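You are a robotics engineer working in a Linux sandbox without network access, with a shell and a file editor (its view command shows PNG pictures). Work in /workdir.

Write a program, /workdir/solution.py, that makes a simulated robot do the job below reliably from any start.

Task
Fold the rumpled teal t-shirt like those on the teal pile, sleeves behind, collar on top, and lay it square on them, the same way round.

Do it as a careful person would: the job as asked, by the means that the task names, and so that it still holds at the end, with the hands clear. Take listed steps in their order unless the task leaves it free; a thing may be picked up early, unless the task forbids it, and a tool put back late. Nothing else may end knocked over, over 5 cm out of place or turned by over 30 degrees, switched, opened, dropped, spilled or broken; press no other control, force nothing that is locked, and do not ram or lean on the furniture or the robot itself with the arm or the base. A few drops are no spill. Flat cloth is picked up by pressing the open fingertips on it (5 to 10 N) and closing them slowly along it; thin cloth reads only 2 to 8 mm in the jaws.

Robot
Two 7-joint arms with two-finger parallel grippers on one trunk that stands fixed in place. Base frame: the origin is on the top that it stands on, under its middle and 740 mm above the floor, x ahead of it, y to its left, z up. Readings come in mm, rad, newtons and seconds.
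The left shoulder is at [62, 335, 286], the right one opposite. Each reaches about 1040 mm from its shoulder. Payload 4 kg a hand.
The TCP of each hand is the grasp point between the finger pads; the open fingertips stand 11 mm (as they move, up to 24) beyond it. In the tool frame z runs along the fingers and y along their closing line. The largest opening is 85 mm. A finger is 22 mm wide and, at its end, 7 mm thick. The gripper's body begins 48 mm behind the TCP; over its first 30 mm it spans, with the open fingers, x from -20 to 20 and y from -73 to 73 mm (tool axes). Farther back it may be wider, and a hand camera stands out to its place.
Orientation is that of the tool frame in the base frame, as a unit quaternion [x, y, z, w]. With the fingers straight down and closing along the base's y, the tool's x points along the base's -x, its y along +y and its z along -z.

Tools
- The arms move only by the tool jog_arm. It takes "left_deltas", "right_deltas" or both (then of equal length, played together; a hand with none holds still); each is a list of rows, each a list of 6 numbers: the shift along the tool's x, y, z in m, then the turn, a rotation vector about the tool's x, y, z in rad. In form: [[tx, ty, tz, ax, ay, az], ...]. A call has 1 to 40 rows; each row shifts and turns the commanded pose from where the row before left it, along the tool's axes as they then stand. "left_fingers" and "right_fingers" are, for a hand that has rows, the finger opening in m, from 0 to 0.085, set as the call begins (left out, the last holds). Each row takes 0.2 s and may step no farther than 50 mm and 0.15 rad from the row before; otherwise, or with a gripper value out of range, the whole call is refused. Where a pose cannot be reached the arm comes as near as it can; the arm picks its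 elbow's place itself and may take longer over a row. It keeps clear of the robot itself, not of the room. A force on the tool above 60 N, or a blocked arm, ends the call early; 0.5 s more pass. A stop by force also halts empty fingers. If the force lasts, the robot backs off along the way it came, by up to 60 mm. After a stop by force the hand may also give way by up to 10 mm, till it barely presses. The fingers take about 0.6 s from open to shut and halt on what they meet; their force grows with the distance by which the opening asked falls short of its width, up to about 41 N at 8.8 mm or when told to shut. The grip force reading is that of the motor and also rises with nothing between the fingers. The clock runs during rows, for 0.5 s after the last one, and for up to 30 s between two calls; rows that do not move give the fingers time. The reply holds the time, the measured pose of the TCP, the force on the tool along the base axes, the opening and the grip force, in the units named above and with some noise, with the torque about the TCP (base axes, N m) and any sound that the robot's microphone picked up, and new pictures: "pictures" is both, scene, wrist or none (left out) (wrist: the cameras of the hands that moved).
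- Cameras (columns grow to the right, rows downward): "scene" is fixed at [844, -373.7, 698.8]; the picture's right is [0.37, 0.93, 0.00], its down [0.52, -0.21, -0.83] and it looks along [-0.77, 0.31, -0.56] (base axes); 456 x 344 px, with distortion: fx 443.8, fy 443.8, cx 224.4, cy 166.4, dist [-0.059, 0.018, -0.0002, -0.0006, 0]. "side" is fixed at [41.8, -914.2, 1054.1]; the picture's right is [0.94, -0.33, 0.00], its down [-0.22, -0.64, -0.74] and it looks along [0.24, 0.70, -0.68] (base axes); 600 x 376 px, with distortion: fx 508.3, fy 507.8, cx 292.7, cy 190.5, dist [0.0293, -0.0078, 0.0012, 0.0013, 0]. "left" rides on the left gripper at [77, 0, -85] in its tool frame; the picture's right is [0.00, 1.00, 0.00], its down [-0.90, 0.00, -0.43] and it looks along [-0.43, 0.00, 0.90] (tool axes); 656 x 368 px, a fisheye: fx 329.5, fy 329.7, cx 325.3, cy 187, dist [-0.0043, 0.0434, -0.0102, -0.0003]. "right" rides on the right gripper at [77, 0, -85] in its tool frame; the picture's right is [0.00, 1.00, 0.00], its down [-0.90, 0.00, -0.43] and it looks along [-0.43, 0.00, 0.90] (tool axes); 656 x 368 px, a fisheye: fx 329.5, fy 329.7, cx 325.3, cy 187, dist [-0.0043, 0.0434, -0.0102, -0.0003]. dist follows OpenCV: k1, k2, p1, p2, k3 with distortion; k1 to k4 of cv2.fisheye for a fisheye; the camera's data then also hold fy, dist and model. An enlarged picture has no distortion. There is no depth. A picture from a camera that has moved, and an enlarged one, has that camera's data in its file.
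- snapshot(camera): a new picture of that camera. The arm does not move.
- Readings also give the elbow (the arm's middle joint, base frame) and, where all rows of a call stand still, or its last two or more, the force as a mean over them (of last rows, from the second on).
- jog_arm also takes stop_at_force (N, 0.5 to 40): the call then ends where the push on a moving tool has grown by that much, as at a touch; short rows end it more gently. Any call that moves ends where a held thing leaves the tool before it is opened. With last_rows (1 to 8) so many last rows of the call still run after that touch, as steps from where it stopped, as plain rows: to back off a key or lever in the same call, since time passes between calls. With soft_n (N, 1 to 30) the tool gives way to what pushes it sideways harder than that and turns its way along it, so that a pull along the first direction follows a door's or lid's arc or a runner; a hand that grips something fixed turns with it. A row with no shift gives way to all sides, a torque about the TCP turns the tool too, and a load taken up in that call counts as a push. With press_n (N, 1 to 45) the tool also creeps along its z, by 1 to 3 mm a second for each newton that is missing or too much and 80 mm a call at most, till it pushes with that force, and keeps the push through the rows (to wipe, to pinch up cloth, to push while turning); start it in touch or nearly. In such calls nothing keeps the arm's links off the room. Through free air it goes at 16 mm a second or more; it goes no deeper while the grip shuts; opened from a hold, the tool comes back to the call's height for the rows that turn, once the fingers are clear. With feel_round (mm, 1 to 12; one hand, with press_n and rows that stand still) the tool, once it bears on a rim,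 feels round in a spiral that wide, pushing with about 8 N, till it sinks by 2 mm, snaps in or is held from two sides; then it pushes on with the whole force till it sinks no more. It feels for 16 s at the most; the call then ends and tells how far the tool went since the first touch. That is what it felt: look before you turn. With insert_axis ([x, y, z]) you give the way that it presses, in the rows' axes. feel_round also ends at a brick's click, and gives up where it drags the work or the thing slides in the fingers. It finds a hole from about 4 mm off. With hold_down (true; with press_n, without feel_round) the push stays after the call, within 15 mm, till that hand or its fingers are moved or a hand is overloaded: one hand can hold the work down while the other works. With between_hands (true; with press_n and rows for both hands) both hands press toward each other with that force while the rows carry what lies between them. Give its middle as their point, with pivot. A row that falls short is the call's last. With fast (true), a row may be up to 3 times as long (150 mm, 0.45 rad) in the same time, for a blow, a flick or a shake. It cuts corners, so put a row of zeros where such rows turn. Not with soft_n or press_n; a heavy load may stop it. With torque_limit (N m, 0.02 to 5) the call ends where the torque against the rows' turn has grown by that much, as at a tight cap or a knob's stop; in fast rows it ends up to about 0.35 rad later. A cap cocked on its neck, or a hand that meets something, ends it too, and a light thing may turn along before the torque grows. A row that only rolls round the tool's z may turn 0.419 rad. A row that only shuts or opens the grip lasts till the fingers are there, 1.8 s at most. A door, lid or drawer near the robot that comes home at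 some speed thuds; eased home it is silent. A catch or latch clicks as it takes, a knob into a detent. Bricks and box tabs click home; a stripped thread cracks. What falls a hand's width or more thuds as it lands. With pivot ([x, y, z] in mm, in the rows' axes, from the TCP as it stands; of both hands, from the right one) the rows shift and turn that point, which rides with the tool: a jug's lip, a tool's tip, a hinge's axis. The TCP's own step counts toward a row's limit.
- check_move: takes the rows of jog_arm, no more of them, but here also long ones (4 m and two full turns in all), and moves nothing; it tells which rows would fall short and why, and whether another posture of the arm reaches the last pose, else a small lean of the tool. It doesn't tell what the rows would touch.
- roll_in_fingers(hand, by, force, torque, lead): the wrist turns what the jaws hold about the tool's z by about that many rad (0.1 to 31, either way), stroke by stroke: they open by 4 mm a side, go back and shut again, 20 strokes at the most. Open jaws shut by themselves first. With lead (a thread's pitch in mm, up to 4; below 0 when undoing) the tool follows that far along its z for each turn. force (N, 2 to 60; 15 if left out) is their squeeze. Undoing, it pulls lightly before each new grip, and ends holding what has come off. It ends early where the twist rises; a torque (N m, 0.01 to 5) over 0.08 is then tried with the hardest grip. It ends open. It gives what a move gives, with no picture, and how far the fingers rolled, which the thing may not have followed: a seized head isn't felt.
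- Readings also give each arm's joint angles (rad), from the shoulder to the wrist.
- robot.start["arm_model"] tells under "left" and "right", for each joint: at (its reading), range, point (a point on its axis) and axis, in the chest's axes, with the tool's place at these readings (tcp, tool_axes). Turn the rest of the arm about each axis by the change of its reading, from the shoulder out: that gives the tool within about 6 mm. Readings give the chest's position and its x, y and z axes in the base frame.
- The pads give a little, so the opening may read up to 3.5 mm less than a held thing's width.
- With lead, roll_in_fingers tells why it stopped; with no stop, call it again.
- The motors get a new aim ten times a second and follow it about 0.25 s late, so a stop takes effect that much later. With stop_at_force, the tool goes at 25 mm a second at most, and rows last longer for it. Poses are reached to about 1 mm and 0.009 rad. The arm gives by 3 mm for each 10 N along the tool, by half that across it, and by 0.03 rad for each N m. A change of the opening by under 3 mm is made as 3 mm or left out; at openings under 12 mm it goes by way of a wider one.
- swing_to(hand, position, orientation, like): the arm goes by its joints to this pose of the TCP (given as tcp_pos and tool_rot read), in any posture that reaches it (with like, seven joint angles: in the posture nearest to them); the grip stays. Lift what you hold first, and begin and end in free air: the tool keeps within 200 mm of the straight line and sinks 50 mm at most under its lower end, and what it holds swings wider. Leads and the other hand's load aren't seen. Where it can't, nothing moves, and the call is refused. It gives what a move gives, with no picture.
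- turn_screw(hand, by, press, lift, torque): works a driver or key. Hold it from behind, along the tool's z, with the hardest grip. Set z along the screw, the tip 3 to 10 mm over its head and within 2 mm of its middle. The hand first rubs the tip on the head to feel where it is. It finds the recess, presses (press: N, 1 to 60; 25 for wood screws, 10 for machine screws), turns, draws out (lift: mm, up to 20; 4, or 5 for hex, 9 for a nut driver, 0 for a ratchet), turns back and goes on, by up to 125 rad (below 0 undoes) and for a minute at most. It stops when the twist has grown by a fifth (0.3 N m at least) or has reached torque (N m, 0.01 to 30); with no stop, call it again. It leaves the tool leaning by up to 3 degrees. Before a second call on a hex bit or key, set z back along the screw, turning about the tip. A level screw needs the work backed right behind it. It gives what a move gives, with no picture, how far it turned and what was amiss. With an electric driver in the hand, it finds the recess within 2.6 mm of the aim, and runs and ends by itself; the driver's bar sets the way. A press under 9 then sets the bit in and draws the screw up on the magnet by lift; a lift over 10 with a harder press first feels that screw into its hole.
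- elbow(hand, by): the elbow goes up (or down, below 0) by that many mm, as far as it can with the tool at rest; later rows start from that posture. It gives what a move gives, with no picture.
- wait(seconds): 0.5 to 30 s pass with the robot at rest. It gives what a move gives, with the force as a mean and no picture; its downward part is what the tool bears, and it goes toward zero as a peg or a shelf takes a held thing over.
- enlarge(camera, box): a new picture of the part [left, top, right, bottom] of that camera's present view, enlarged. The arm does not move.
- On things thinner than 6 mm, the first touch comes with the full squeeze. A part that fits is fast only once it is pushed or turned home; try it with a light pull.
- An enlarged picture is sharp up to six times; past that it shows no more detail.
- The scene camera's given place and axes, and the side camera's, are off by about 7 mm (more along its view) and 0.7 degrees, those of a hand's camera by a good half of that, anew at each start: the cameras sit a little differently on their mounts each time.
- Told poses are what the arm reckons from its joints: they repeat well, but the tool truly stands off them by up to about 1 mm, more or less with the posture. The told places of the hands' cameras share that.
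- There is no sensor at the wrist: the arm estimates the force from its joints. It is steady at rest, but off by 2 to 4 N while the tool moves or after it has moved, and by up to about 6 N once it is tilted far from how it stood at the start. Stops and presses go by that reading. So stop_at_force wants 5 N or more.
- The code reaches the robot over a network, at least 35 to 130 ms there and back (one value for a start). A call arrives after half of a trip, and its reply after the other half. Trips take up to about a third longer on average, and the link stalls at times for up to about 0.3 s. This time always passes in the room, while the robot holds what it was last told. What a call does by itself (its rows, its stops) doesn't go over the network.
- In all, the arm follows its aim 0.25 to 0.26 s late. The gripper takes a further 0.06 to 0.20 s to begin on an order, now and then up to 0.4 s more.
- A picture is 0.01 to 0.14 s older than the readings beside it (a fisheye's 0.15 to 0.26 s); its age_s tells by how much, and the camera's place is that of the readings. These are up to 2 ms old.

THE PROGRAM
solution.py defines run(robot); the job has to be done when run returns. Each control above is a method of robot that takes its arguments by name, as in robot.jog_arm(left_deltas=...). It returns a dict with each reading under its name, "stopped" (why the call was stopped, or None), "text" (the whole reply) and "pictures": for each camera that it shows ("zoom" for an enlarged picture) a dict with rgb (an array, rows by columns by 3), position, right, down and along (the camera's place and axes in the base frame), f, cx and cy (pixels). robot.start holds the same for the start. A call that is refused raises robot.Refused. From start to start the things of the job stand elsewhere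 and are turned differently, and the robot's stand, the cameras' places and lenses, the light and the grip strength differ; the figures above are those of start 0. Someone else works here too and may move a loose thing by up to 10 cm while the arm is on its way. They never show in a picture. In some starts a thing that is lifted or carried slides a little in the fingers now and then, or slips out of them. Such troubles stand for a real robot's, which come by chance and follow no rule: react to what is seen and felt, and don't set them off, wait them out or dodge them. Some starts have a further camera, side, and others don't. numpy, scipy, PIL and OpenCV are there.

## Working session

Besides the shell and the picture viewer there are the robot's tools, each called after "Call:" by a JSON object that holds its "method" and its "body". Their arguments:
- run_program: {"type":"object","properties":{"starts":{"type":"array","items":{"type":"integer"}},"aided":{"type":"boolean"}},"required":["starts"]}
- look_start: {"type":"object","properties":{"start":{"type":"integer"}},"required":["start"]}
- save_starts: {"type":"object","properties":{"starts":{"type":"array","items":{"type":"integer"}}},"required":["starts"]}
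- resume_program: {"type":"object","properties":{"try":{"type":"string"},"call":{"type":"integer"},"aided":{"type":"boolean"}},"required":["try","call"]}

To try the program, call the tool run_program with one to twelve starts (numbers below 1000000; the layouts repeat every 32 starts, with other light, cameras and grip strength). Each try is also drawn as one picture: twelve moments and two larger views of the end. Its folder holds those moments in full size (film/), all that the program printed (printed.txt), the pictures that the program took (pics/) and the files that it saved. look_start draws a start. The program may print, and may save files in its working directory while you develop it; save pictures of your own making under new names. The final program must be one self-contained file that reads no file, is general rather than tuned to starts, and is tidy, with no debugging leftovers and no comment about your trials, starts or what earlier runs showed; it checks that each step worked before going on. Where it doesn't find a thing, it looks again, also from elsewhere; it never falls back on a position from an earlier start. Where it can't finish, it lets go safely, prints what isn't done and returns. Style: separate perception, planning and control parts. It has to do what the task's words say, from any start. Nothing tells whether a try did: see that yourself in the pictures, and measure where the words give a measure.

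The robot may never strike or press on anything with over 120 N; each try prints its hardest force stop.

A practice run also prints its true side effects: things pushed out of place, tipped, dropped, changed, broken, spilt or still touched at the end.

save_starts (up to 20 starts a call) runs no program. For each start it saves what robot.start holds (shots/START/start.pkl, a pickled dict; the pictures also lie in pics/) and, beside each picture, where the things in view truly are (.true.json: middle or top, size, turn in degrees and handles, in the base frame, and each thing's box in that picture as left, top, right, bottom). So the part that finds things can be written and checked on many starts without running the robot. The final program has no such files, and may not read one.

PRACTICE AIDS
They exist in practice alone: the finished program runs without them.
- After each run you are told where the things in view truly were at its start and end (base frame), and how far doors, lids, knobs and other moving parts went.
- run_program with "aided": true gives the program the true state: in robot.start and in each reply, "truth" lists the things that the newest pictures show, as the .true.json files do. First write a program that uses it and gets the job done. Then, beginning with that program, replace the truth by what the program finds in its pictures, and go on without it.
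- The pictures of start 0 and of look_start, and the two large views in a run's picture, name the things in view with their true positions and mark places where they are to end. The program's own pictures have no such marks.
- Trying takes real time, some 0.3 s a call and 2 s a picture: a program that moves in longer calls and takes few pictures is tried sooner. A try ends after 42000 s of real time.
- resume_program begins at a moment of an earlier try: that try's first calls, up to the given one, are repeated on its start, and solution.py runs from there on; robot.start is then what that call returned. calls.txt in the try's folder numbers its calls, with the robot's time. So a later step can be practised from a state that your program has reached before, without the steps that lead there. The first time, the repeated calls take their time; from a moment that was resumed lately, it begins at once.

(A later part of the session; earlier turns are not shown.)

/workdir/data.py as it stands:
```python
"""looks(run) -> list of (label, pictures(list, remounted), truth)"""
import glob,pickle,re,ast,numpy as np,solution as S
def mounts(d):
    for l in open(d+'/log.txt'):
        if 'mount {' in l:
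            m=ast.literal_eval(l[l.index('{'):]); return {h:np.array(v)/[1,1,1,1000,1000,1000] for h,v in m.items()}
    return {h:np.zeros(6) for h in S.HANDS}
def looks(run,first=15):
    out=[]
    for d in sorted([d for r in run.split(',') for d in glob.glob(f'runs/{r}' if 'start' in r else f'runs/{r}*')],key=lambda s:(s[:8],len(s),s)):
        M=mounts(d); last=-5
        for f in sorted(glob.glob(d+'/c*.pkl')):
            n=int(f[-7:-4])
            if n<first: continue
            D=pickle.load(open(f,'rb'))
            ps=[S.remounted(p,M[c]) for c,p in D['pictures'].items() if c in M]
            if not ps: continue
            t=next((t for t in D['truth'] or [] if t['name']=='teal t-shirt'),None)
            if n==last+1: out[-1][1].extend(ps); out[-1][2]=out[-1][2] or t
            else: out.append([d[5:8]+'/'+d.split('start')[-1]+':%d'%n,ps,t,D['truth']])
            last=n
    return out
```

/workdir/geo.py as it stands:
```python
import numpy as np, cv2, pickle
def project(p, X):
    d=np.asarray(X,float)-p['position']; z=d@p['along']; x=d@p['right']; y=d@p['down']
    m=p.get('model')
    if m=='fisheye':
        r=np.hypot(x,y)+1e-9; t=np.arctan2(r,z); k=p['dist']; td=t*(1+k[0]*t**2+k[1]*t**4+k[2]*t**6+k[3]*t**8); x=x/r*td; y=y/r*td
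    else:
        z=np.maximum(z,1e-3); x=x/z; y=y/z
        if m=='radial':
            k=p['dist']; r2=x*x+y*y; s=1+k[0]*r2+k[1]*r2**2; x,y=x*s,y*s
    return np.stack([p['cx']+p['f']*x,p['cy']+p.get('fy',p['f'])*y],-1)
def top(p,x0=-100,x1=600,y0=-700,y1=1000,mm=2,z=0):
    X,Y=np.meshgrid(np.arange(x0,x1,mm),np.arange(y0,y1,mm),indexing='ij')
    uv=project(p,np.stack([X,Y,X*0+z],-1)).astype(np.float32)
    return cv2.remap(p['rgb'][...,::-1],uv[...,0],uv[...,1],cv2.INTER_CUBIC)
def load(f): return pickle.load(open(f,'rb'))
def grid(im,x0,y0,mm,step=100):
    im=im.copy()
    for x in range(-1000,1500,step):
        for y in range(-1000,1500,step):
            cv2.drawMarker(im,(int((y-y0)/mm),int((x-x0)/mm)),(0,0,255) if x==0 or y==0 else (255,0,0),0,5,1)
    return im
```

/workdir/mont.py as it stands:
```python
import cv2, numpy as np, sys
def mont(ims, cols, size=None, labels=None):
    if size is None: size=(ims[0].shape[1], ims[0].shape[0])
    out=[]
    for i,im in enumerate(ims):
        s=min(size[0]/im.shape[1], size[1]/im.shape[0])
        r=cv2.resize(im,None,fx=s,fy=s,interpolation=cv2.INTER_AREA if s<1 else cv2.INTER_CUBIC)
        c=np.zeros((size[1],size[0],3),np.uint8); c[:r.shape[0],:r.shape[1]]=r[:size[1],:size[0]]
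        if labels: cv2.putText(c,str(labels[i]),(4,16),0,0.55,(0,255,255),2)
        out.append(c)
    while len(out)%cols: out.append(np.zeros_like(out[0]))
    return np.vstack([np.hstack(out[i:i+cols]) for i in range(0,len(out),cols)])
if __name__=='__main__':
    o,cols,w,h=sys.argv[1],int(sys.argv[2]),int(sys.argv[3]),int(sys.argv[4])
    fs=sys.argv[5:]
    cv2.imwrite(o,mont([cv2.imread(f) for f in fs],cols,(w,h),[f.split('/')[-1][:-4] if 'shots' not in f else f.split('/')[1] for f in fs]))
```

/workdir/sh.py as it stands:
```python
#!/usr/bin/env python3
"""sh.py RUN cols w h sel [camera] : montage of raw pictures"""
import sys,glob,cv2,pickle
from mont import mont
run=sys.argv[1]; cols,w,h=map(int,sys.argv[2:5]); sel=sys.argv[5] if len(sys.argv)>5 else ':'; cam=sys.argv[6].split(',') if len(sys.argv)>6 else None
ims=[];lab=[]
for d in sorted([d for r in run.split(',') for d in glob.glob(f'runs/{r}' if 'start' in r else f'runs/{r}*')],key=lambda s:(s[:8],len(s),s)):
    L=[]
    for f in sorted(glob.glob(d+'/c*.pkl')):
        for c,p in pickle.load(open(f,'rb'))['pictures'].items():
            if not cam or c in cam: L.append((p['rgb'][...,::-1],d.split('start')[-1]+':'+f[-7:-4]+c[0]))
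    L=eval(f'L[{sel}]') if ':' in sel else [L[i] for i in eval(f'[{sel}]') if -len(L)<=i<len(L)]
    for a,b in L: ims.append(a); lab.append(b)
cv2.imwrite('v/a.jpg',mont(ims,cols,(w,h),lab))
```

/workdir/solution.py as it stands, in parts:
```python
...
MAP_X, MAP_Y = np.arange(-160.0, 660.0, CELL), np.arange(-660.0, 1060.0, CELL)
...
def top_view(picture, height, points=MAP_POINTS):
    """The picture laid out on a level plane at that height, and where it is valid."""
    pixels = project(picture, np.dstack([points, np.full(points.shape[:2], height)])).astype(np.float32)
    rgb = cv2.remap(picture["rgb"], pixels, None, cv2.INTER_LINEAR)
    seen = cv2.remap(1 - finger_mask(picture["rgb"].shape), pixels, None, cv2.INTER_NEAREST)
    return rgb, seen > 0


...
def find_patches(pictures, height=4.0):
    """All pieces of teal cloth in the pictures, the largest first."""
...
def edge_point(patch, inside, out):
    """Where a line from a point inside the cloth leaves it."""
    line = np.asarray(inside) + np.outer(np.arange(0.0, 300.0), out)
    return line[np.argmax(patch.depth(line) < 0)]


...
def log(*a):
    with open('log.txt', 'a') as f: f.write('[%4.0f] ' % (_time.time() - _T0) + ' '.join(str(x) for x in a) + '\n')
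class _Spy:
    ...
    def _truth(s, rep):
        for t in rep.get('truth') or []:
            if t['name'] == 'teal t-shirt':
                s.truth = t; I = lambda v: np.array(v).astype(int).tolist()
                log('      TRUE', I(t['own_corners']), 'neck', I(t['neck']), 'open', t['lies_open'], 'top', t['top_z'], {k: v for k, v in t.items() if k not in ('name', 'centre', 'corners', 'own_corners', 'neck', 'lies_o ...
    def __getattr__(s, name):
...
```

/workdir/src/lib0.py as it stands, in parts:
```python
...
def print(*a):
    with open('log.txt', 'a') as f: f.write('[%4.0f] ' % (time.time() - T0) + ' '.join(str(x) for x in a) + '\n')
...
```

View /workdir/v/a.jpg

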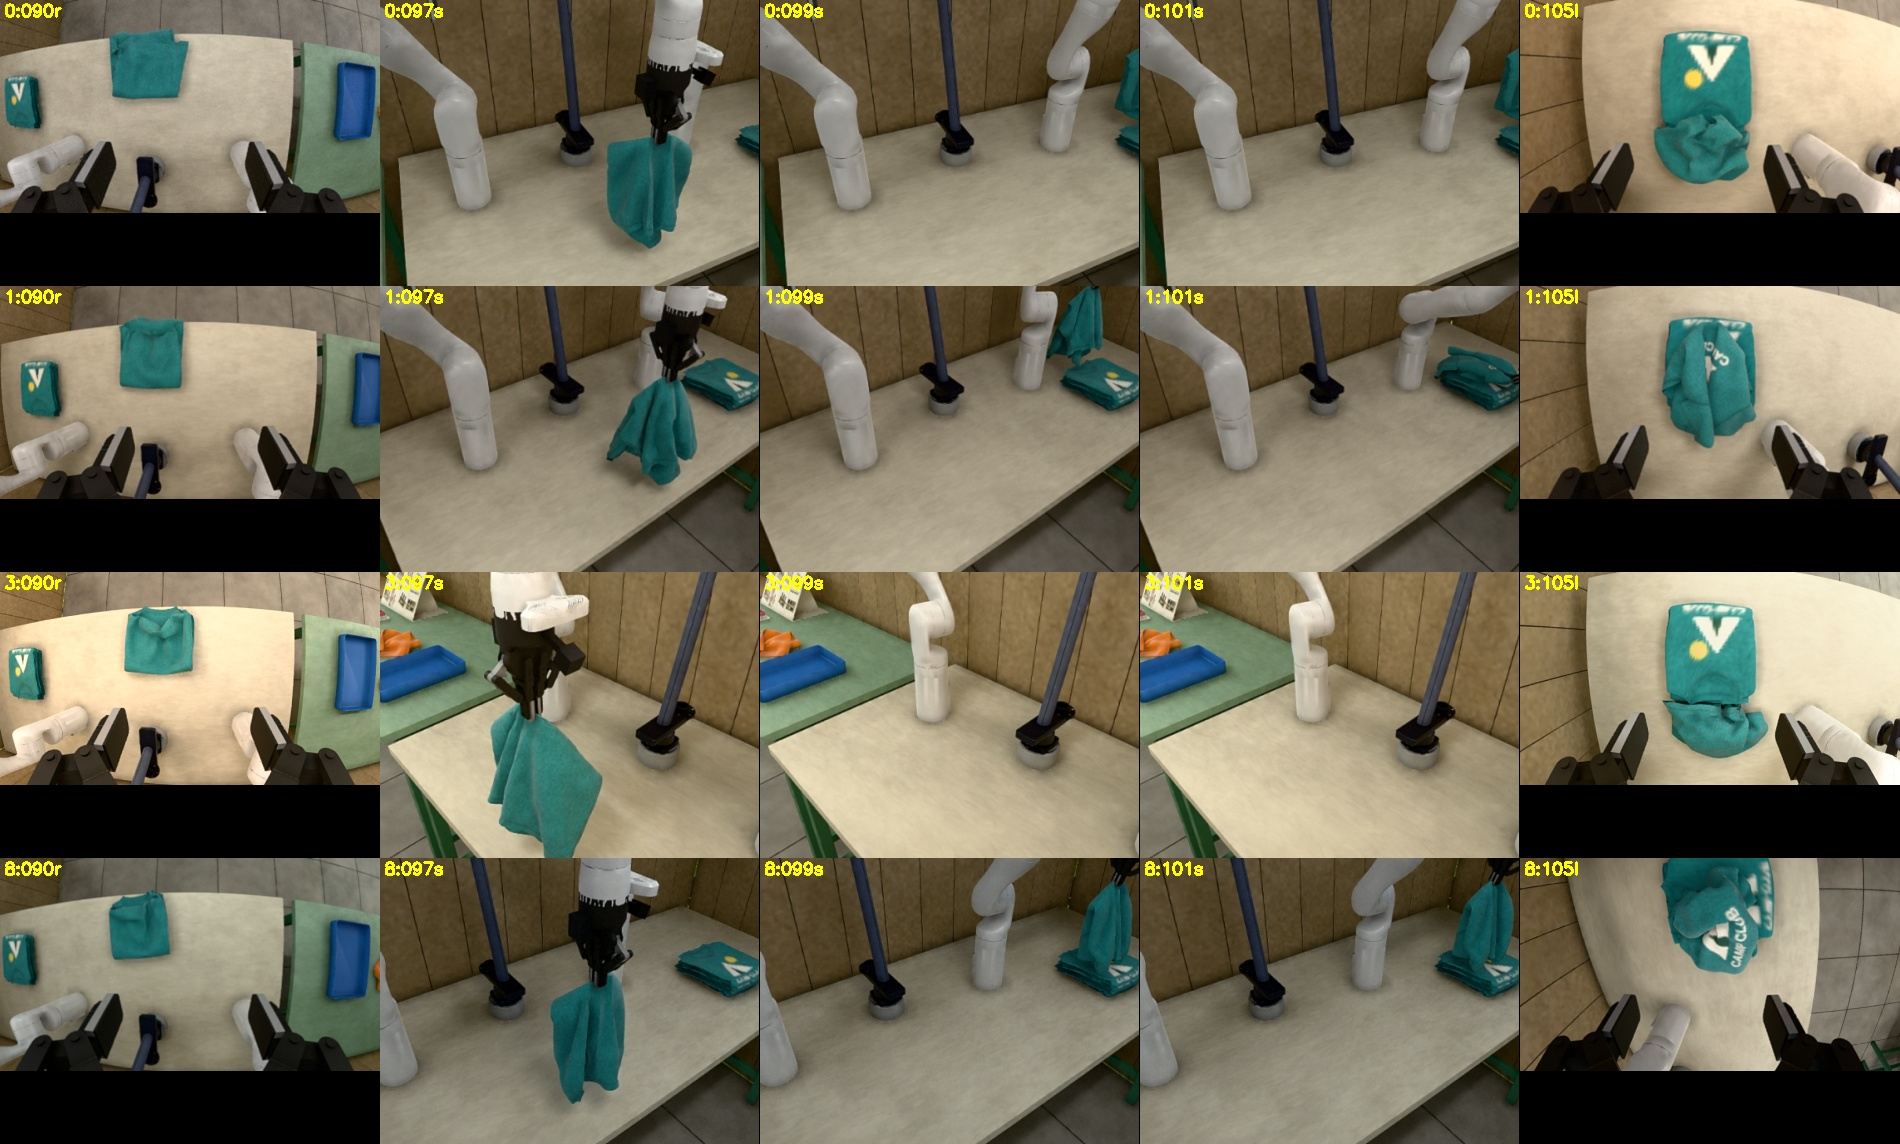

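```bash
cd /workdir && for k in 5 7 9; do grep -E 'STATE laid|LAYOUT|#5[6-9]|#6[0-2]|#7[1-2]' runs/010_start$k/log.txt | cut -c8-150; done; ./lk.py 010_start5,010_start7,010_start9 6 1.45 '3,4' 10 540 -210 250 5
```

```text
STATE laid area 164504.0 misfit 2.3 9.2 [45.4  0.5] -1 349 462 hem (array([ 57.9, 173.7]), array([  46.8, -168.6])) print 0
  #56 jog_arm t=110.4 | l [397, 222, 27] F[-2, 2, 5] w32.8 | r [62, 166, 27] F[2, -3, 5] w31.9 
  #57 jog_arm t=111.7 | l [397, 222, 27] F[-2, 2, 6] w32.8 | r [62, 166, 26] F[0, -3, 8] w31.9 
  #58 jog_arm t=112.9 | l [397, 221, 27] F[-1, 0, 8] w2.9 | r [63, 166, 27] F[0, -2, 7] w2.4 
  #59 jog_arm t=118.1 | l [390, 37, 95] F[1, 1, 1] w2.9 | r [79, 76, 62] F[0, -1, -2] w2.4 stopped in row 16 (left hand): the arm was blocked (
  #61 jog_arm t=120.2 | l [390, 38, 95] F[0, 1, 1] w27.9 | r [79, 77, 62] F[0, -1, -2] w27.5 
  #62 jog_arm t=122.3 | l [390, -33, 43] F[-1, 1, 2] w27.9 | r [71, 47, 47] F[1, -1, 0] w27.5 
LAYOUT [39.5 -9.5] -1.6030340760131878 308.51411692814605 459.5362483328885 2.752787842050908
  #71 jog_arm t=135.4 | l [48, -152, 27] F[1, 2, 7] w2.9 | r [378, -208, 28] F[1, 0, 8] w3.3 
  #72 jog_arm t=139.9 | l [72, -88, 36] F[0, 2, -2] w2.9 | r [381, -54, 36] F[-2, 0, 1] w3.3 
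LAYOUT [32.2 -8. ] -1.2958047192369122 344.0993550054539 466.89347928228926 3.2592282515840907 (array([260.2, -10.7]), -2.082183837890625, arra
STATE laid area 164596.0 misfit 5.4 22.1 [48.5 -4. ] 3 337 463 hem (array([ 47.8, 155.7]), array([  66. , -179.6])) print 0
  #56 jog_arm t=115.3 | l [384, 208, 27] F[-2, 0, 6] w32.4 | r [53, 150, 26] F[2, 2, 0] w31.6 
  #57 jog_arm t=116.5 | l [384, 209, 27] F[-1, 0, 7] w32.4 | r [53, 150, 26] F[2, -1, 9] w31.9 
  #58 jog_arm t=117.8 | l [384, 207, 28] F[0, -2, 7] w3.1 | r [55, 150, 26] F[4, 0, 8] w2.9 
  #59 jog_arm t=122.3 | l [392, 48, 37] F[-1, 0, 1] w3.1 | r [80, 62, 37] F[1, 1, 2] w2.9 
  #61 jog_arm t=123.6 | l [393, 48, 37] F[-1, -2, 1] w28.1 | r [81, 63, 36] F[1, 0, -1] w27.6 
  #62 jog_arm t=124.6 | l [394, 26, 40] F[-2, 0, 0] w28.1 | r [69, 50, 38] F[1, 2, -1] w27.6 
LAYOUT [ 36.8 -20.2] 4.531101697495274 318.4317783868554 463.5436614806935 4.487113524831096
  #71 jog_arm t=137.3 | l [65, -181, 26] F[1, 2, 8] w1.9 | r [404, -227, 26] F[1, 2, 6] w1.9 
  #72 jog_arm t=141.9 | l [78, -75, 37] F[0, 0, 2] w1.9 | r [382, 18, 37] F[1, 2, -1] w1.9 
LAYOUT [ 34.6 -23.6] 0.4573101442331051 336.96607264609105 462.5413989453275 2.780449173454822 (array([260.8,  15.8]), 2.458517551422119, array
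STATE laid area 167248.0 misfit 5.1 21.2 [45.5  7. ] 4 349 468 hem (array([ 38.9, 168.1]), array([  60.7, -163.9])) print 0
  #56 jog_arm t=114.7 | l [381, 237, 27] F[0, 1, 8] w31.9 | r [45, 162, 26] F[-1, -2, 5] w32.5 
  #57 jog_arm t=115.9 | l [381, 237, 27] F[0, 1, 6] w31.9 | r [45, 162, 26] F[-2, -2, 6] w32.5 
  #58 jog_arm t=117.1 | l [381, 236, 28] F[0, -3, 7] w3.2 | r [47, 162, 26] F[1, -2, 7] w2.9 
  #59 jog_arm t=123.8 | l [395, 56, 38] F[-1, -2, 2] w3.2 | r [74, 74, 46] F[0, 0, 1] w2.9 
  #61 jog_arm t=125.1 | l [395, 56, 38] F[0, 0, 1] w28.3 | r [74, 74, 46] F[-1, 0, 0] w27.9 
  #62 jog_arm t=126.6 | l [397, 33, 141] F[1, 0, 2] w28.3 | r [63, 55, 143] F[-2, -2, -1] w27.9 
LAYOUT [35.5 11.5] 4.278762074446377 347.5942263793023 471.4761491698795 4.308005663249878
  #71 jog_arm t=139.2 | l [59, -155, 27] F[1, 1, 7] w2.5 | r [408, -180, 28] F[-2, 0, 6] w2.5 
  #72 jog_arm t=143.6 | l [75, -38, 38] F[-3, -4, 2] w2.5 | r [392, 34, 36] F[0, 0, 1] w2.5 
LAYOUT [37.  10.1] 0.8312248960661748 343.758603624241 462.4083746303573 4.758263287985804 (array([267.1,  29.5]), 4.522861957550049, array([48
```

View /workdir/v/a.jpg

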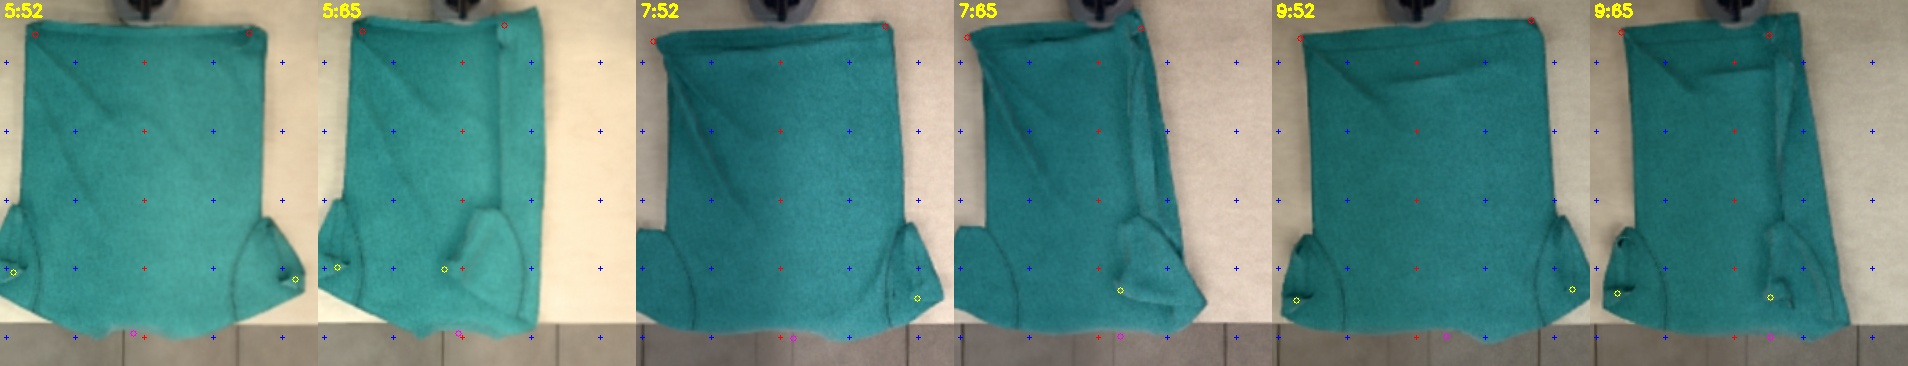

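```bash
cd /workdir && grep -h 'NOTE.*blocked' runs/010*/log.txt | cut -c1-400; grep -h mount runs/009_start0/log.txt runs/010_start0/log.txt runs/009_start4/log.txt runs/010_start4/log.txt; grep -E '#5[4-9]' runs/010_start4/log.txt | cut -c1-140; cat > /tmp/t4.py <<'EOF'
import sys; sys.path.insert(0,'/workdir')
from data import *
from solution import *
def prof(pictures):
    drops = []
    for picture in pictures:
        rgb, seen = top_view(picture, 0.0)
        drop = -ndimage.gaussian_filter(np.log(rgb[..., 0] + 10.0), 1.5, order=(1, 0))
        drop[~ndimage.binary_erosion(seen, iterations=6)] = 0.0
        p=np.percentile(drop[:, np.abs(MAP_Y) < 380],40,axis=1); drops.append((MAP_X[p.argmax()],round(p.max(),3)))
    return drops
for n,ps,t,_ in looks('010_start10,010_start0,010_start6',13):
    if n.endswith(':13'): print(n,prof(ps))
for n,ps,t,_ in looks('010',50):
    if not n.endswith(':52'): continue
    P=[p for p in find_patches(ps) if p.centre[1]<400][0]
    xs=np.arange(90,300,10.); e=np.array([[edge_point(P,(x,0),np.array([0,s]))[1] for s in(1,-1)] for x in xs])
    k=np.polyfit(xs,e.mean(1),1); print(n,'width',np.ptp(e,axis=1)[[0,10,-1]],'angle %.1f'%np.degrees(k[0]),'neck pred %.0f'%np.polyval(k,t['neck'][0]),t['neck'],t['own_corners'][:2])
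EOF
python3 /tmp/t4.py
```

```text
[1558]       NOTE stopped in row 5 (right hand): the arm was blocked (forearm on something outside); the commanded pose is now the measured one
[1567]       NOTE stopped in row 2 (right hand): the arm was blocked; the commanded pose is now the measured one
[1122]       NOTE stopped in row 16 (left hand): the arm was blocked (arm near the other arm); the commanded pose is now the measured one
[1439]       NOTE stopped in row 3 (left hand): the arm was blocked; the commanded pose is now the measured one
[1451]       NOTE stopped in row 2 (left hand): the arm was blocked (forearm on something outside); the commanded pose is now the measured one
[1636]       NOTE stopped in row 4 (left hand): the arm was blocked; the commanded pose is now the measured one
[1668]       NOTE stopped in row 5 (left hand): the arm was blocked (forearm on something outside); the commanded pose is now the measured one
[  28] edge 480.0 mount {'left': [7.7, -2.1, 6.2, -3.1, 2.6, -7.5], 'right': [5.6, -1.5, 3.3, -7.5, 5.3, 2.5]}
[  31] edge 480.0 mount {'left': [7.8, -1.8, 5.9, -2.5, 2.3, -7.3], 'right': [5.9, -1.4, 3.1, -7.3, 5.2, 2.2]}
[  32] edge 480.0 mount {'left': [0.3, 4.1, -2.0, -3.1, 4.3, -0.3], 'right': [-0.7, -2.4, -5.5, 5.2, 1.4, 1.7]}
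[  31] edge 480.0 mount {'left': [0.6, 3.8, -1.9, -3.6, 4.2, -0.5], 'right': [-1.0, -2.1, -5.6, 5.3, 1.9, 2.0]}
[ 968]   #54 jog_arm t=103.8 | l [400, 249, 296] F[-2, 0, -1] w85.0 | r [200, -41, 297] F[0, 2, 0] w85.0 
[ 970]   #55 jog_arm t=106.9 | l [380, 234, 110] F[-1, -1, -1] w32.4 | r [72, 177, 110] F[-1, 0, 0] w32.4 
[ 977]   #56 jog_arm t=108.1 | l [381, 234, 27] F[-2, 0, 9] w33.1 | r [72, 178, 28] F[-1, 0, 8] w32.8 
[ 993]   #57 jog_arm t=109.3 | l [381, 234, 27] F[-2, 0, 7] w33.1 | r [72, 178, 28] F[-1, 0, 8] w32.8 
[1012]   #58 jog_arm t=110.5 | l [382, 233, 28] F[0, -2, 8] w3.1 | r [72, 176, 29] F[-1, 0, 7] w0.0 
[1056]   #59 jog_arm t=113.2 | l [386, 19, 37] F[-2, 0, 0] w2.7 | r [82, 63, 37] F[-1, 1, 0] w0.0 
010/0:13 [(np.float64(480.0), np.float64(0.092)), (np.float64(480.0), np.float64(0.125))]
010/6:13 [(np.float64(478.0), np.float64(0.092)), (np.float64(478.0), np.float64(0.135))]
010/10:13 [(np.float64(494.0), np.float64(0.059)), (np.float64(480.0), np.float64(0.115))]
010/0:52 width [344. 348. 354.] angle 5.3 neck pred 52 [498.0, 57.0, -32.0] [[69.0, -164.0, 10.0], [56.0, 147.0, 5.0]]
010/1:52 width [332. 342. 344.] angle -1.6 neck pred 5 [502.0, 19.0, -22.0] [[69.0, -153.0, 20.0], [57.0, 172.0, 17.0]]
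010/2:52 width [358. 358. 364.] angle 3.4 neck pred 30 [477.0, 30.0, 2.0] [[68.0, -170.0, 13.0], [87.0, 169.0, 12.0]]
010/3:52 width [354. 356. 358.] angle -2.8 neck pred -27 [485.0, -22.0, 1.0] [[70.0, -164.0, 23.0], [62.0, 159.0, 13.0]]
010/4:52 width [354. 356. 354.] angle 2.2 neck pred 22 [491.0, 27.0, -6.0] [[60.0, -168.0, 15.0], [76.0, 164.0, 11.0]]
010/5:52 width [350. 350. 352.] angle -1.7 neck pred -12 [494.0, -16.0, -15.0] [[60.0, -159.0, 12.0], [59.0, 152.0, 6.0]]
010/6:52 width [352. 350. 362.] angle 4.5 neck pred 46 [490.0, 49.0, -2.0] [[60.0, -167.0, 23.0], [99.0, 172.0, 12.0]]
010/7:52 width [338. 338. 344.] angle 2.5 neck pred 17 [501.0, 19.0, -37.0] [[70.0, -184.0, 15.0], [49.0, 152.0, 17.0]]
010/8:52 width [352. 352. 372.] angle 7.3 neck pred 72 [482.0, 68.0, 2.0] [[69.0, -167.0, 22.0], [86.0, 179.0, 16.0]]
010/9:52 width [350. 350. 354.] angle 3.3 neck pred 35 [498.0, 43.0, -32.0] [[66.0, -168.0, 14.0], [40.0, 166.0, 8.0]]
010/11:52 width [348. 346. 346.] angle -3.6 neck pred -7 [497.0, -6.0, -17.0] [[30.0, -133.0, 19.0], [67.0, 177.0, 16.0]]
```

```bash
cd /workdir && grep -B2 'NOTE.*blocked' runs/010*/log.txt | grep -v NOTE | cut -c5-150; ./sh.py 010_start10 2 656 368 '-2:'
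```

```text
/010_start5/log.txt-[1122]   #59 jog_arm t=118.1 | l [390, 37, 95] F[1, 1, 1] w2.9 | r [79, 76, 62] F[0, -1, -2] w2.4 stopped in row 16 (left hand
```

View /workdir/v/a.jpg

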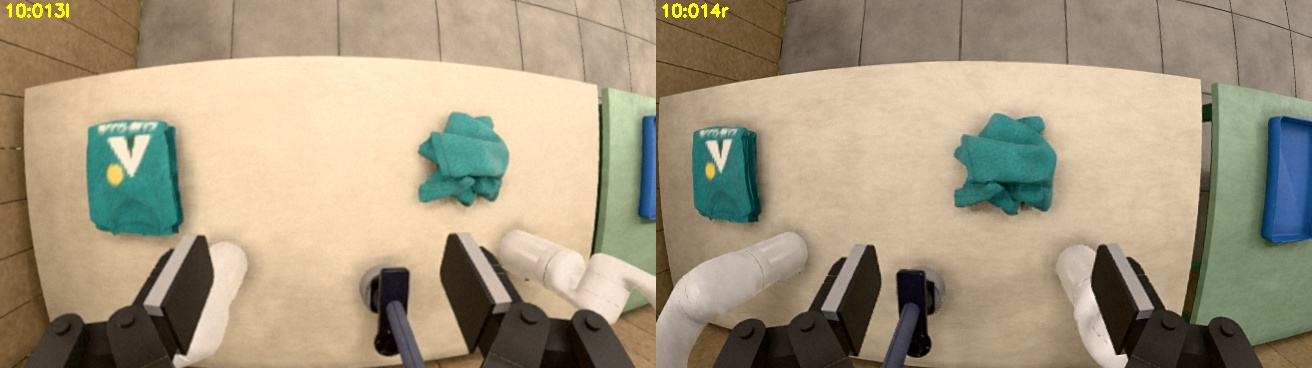

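```bash
cd /workdir && for f in $(grep -l 'NOTE.*blocked' runs/010*/log.txt); do echo $f; grep -E '#.*jog_arm' $f | grep -B1 blocked | cut -c8-220; done; grep -h -m1 -A3 'left_elbow' runs/010_start0/calls.txt | head; head -c 600 runs/010_start0/calls.txt; ls runs/010_start0/film
```

```text
runs/010_start11/log.txt
  #77 jog_arm t=142.0 | l [244, 152, 550] F[0, 0, 0] w85.3 | r [244, -150, 550] F[-1, -1, 1] w85.3 
  #80 jog_arm t=144.1 | l [126, 118, 303] F[0, 1, 1] w36.4 | r [129, -103, 303] F[0, -1, 1] w35.7 stopped in row 5 (right hand): the arm was blocked (forearm on something outside); the commanded pose is now the me
  #81 jog_arm t=145.1 | l [117, 113, 276] F[1, 0, 2] w36.4 | r [119, -98, 278] F[1, 0, -1] w35.7 stopped in row 2 (right hand): the arm was blocked; the commanded pose is now the measured one
runs/010_start5/log.txt
  #58 jog_arm t=112.9 | l [397, 221, 27] F[-1, 0, 8] w2.9 | r [63, 166, 27] F[0, -2, 7] w2.4 
  #59 jog_arm t=118.1 | l [390, 37, 95] F[1, 1, 1] w2.9 | r [79, 76, 62] F[0, -1, -2] w2.4 stopped in row 16 (left hand): the arm was blocked (arm near the other arm); the commanded pose is now the measured one

  #77 jog_arm t=147.3 | l [246, 152, 545] F[0, 1, 0] w85.1 | r [246, -147, 547] F[1, -1, -1] w85.1 
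  #80 jog_arm t=149.3 | l [181, 128, 404] F[0, 1, 1] w36.3 | r [178, -125, 406] F[2, 0, 0] w35.6 stopped in row 3 (left hand): the arm was blocked; the commanded pose is now the measured one
  #81 jog_arm t=150.3 | l [179, 126, 394] F[0, 1, 0] w36.3 | r [174, -123, 394] F[2, -2, 0] w35.6 stopped in row 2 (left hand): the arm was blocked (forearm on something outside); the commanded pose is now the mea
runs/010_start7/log.txt
  #77 jog_arm t=150.6 | l [247, 150, 546] F[0, -2, -1] w85.2 | r [247, -151, 547] F[2, 2, -1] w85.2 
  #80 jog_arm t=152.6 | l [184, 124, 368] F[-1, -1, 0] w36.0 | r [163, -120, 369] F[1, 0, 0] w36.0 stopped in row 4 (left hand): the arm was blocked; the commanded pose is now the measured one
  #81 jog_arm t=155.4 | l [141, 106, 224] F[-1, -1, 0] w36.0 | r [110, -97, 223] F[1, 1, -1] w36.0 stopped in row 5 (left hand): the arm was blocked (forearm on something outside); the commanded pose is now the me
1 8.3 s swing_to
2 15.8 s swing_to
3 18.4 s jog_arm
4 18.4 s snapshot
5 18.5 s snapshot
6 23.2 s jog_arm
7 23.3 s snapshot
8 23.3 s snapshot
9 27.3 s jog_arm
10 27.4 s snapshot
11 27.4 s snapshot
12 30.6 s jog_arm
13 30.6 s snapshot
14 30.7 s snapshot
15 32.9 s jog_arm
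16 33.0 s snapshot
17 33.0 s snapshot
18 35.5 s jog_arm
19 36.6 s jog_arm
20 37.8 s jog_arm
21 39.1 s jog_arm
22 44.3 s jog_arm
23 48.8 s jog_arm
24 50.7 s jog_arm
25 52.0 s jog_arm
26 54.3 s jog_arm
27 54.3 s snapshot
28 54.4 s snapshot
29 58.1 s jog_arm
30 59.3 s jog_arm
31 60.4 s jog_arm
32 66.0 s jog_arm
33 68.4 s jog_arm
3400_0s.png
01_23s.png
02_37s.png
03_58s.png
04_77s.png
05_94s.png
06_107s.png
07_122s.png
08_137s.png
09_157s.png
10_173s.png
11_187s.png
```

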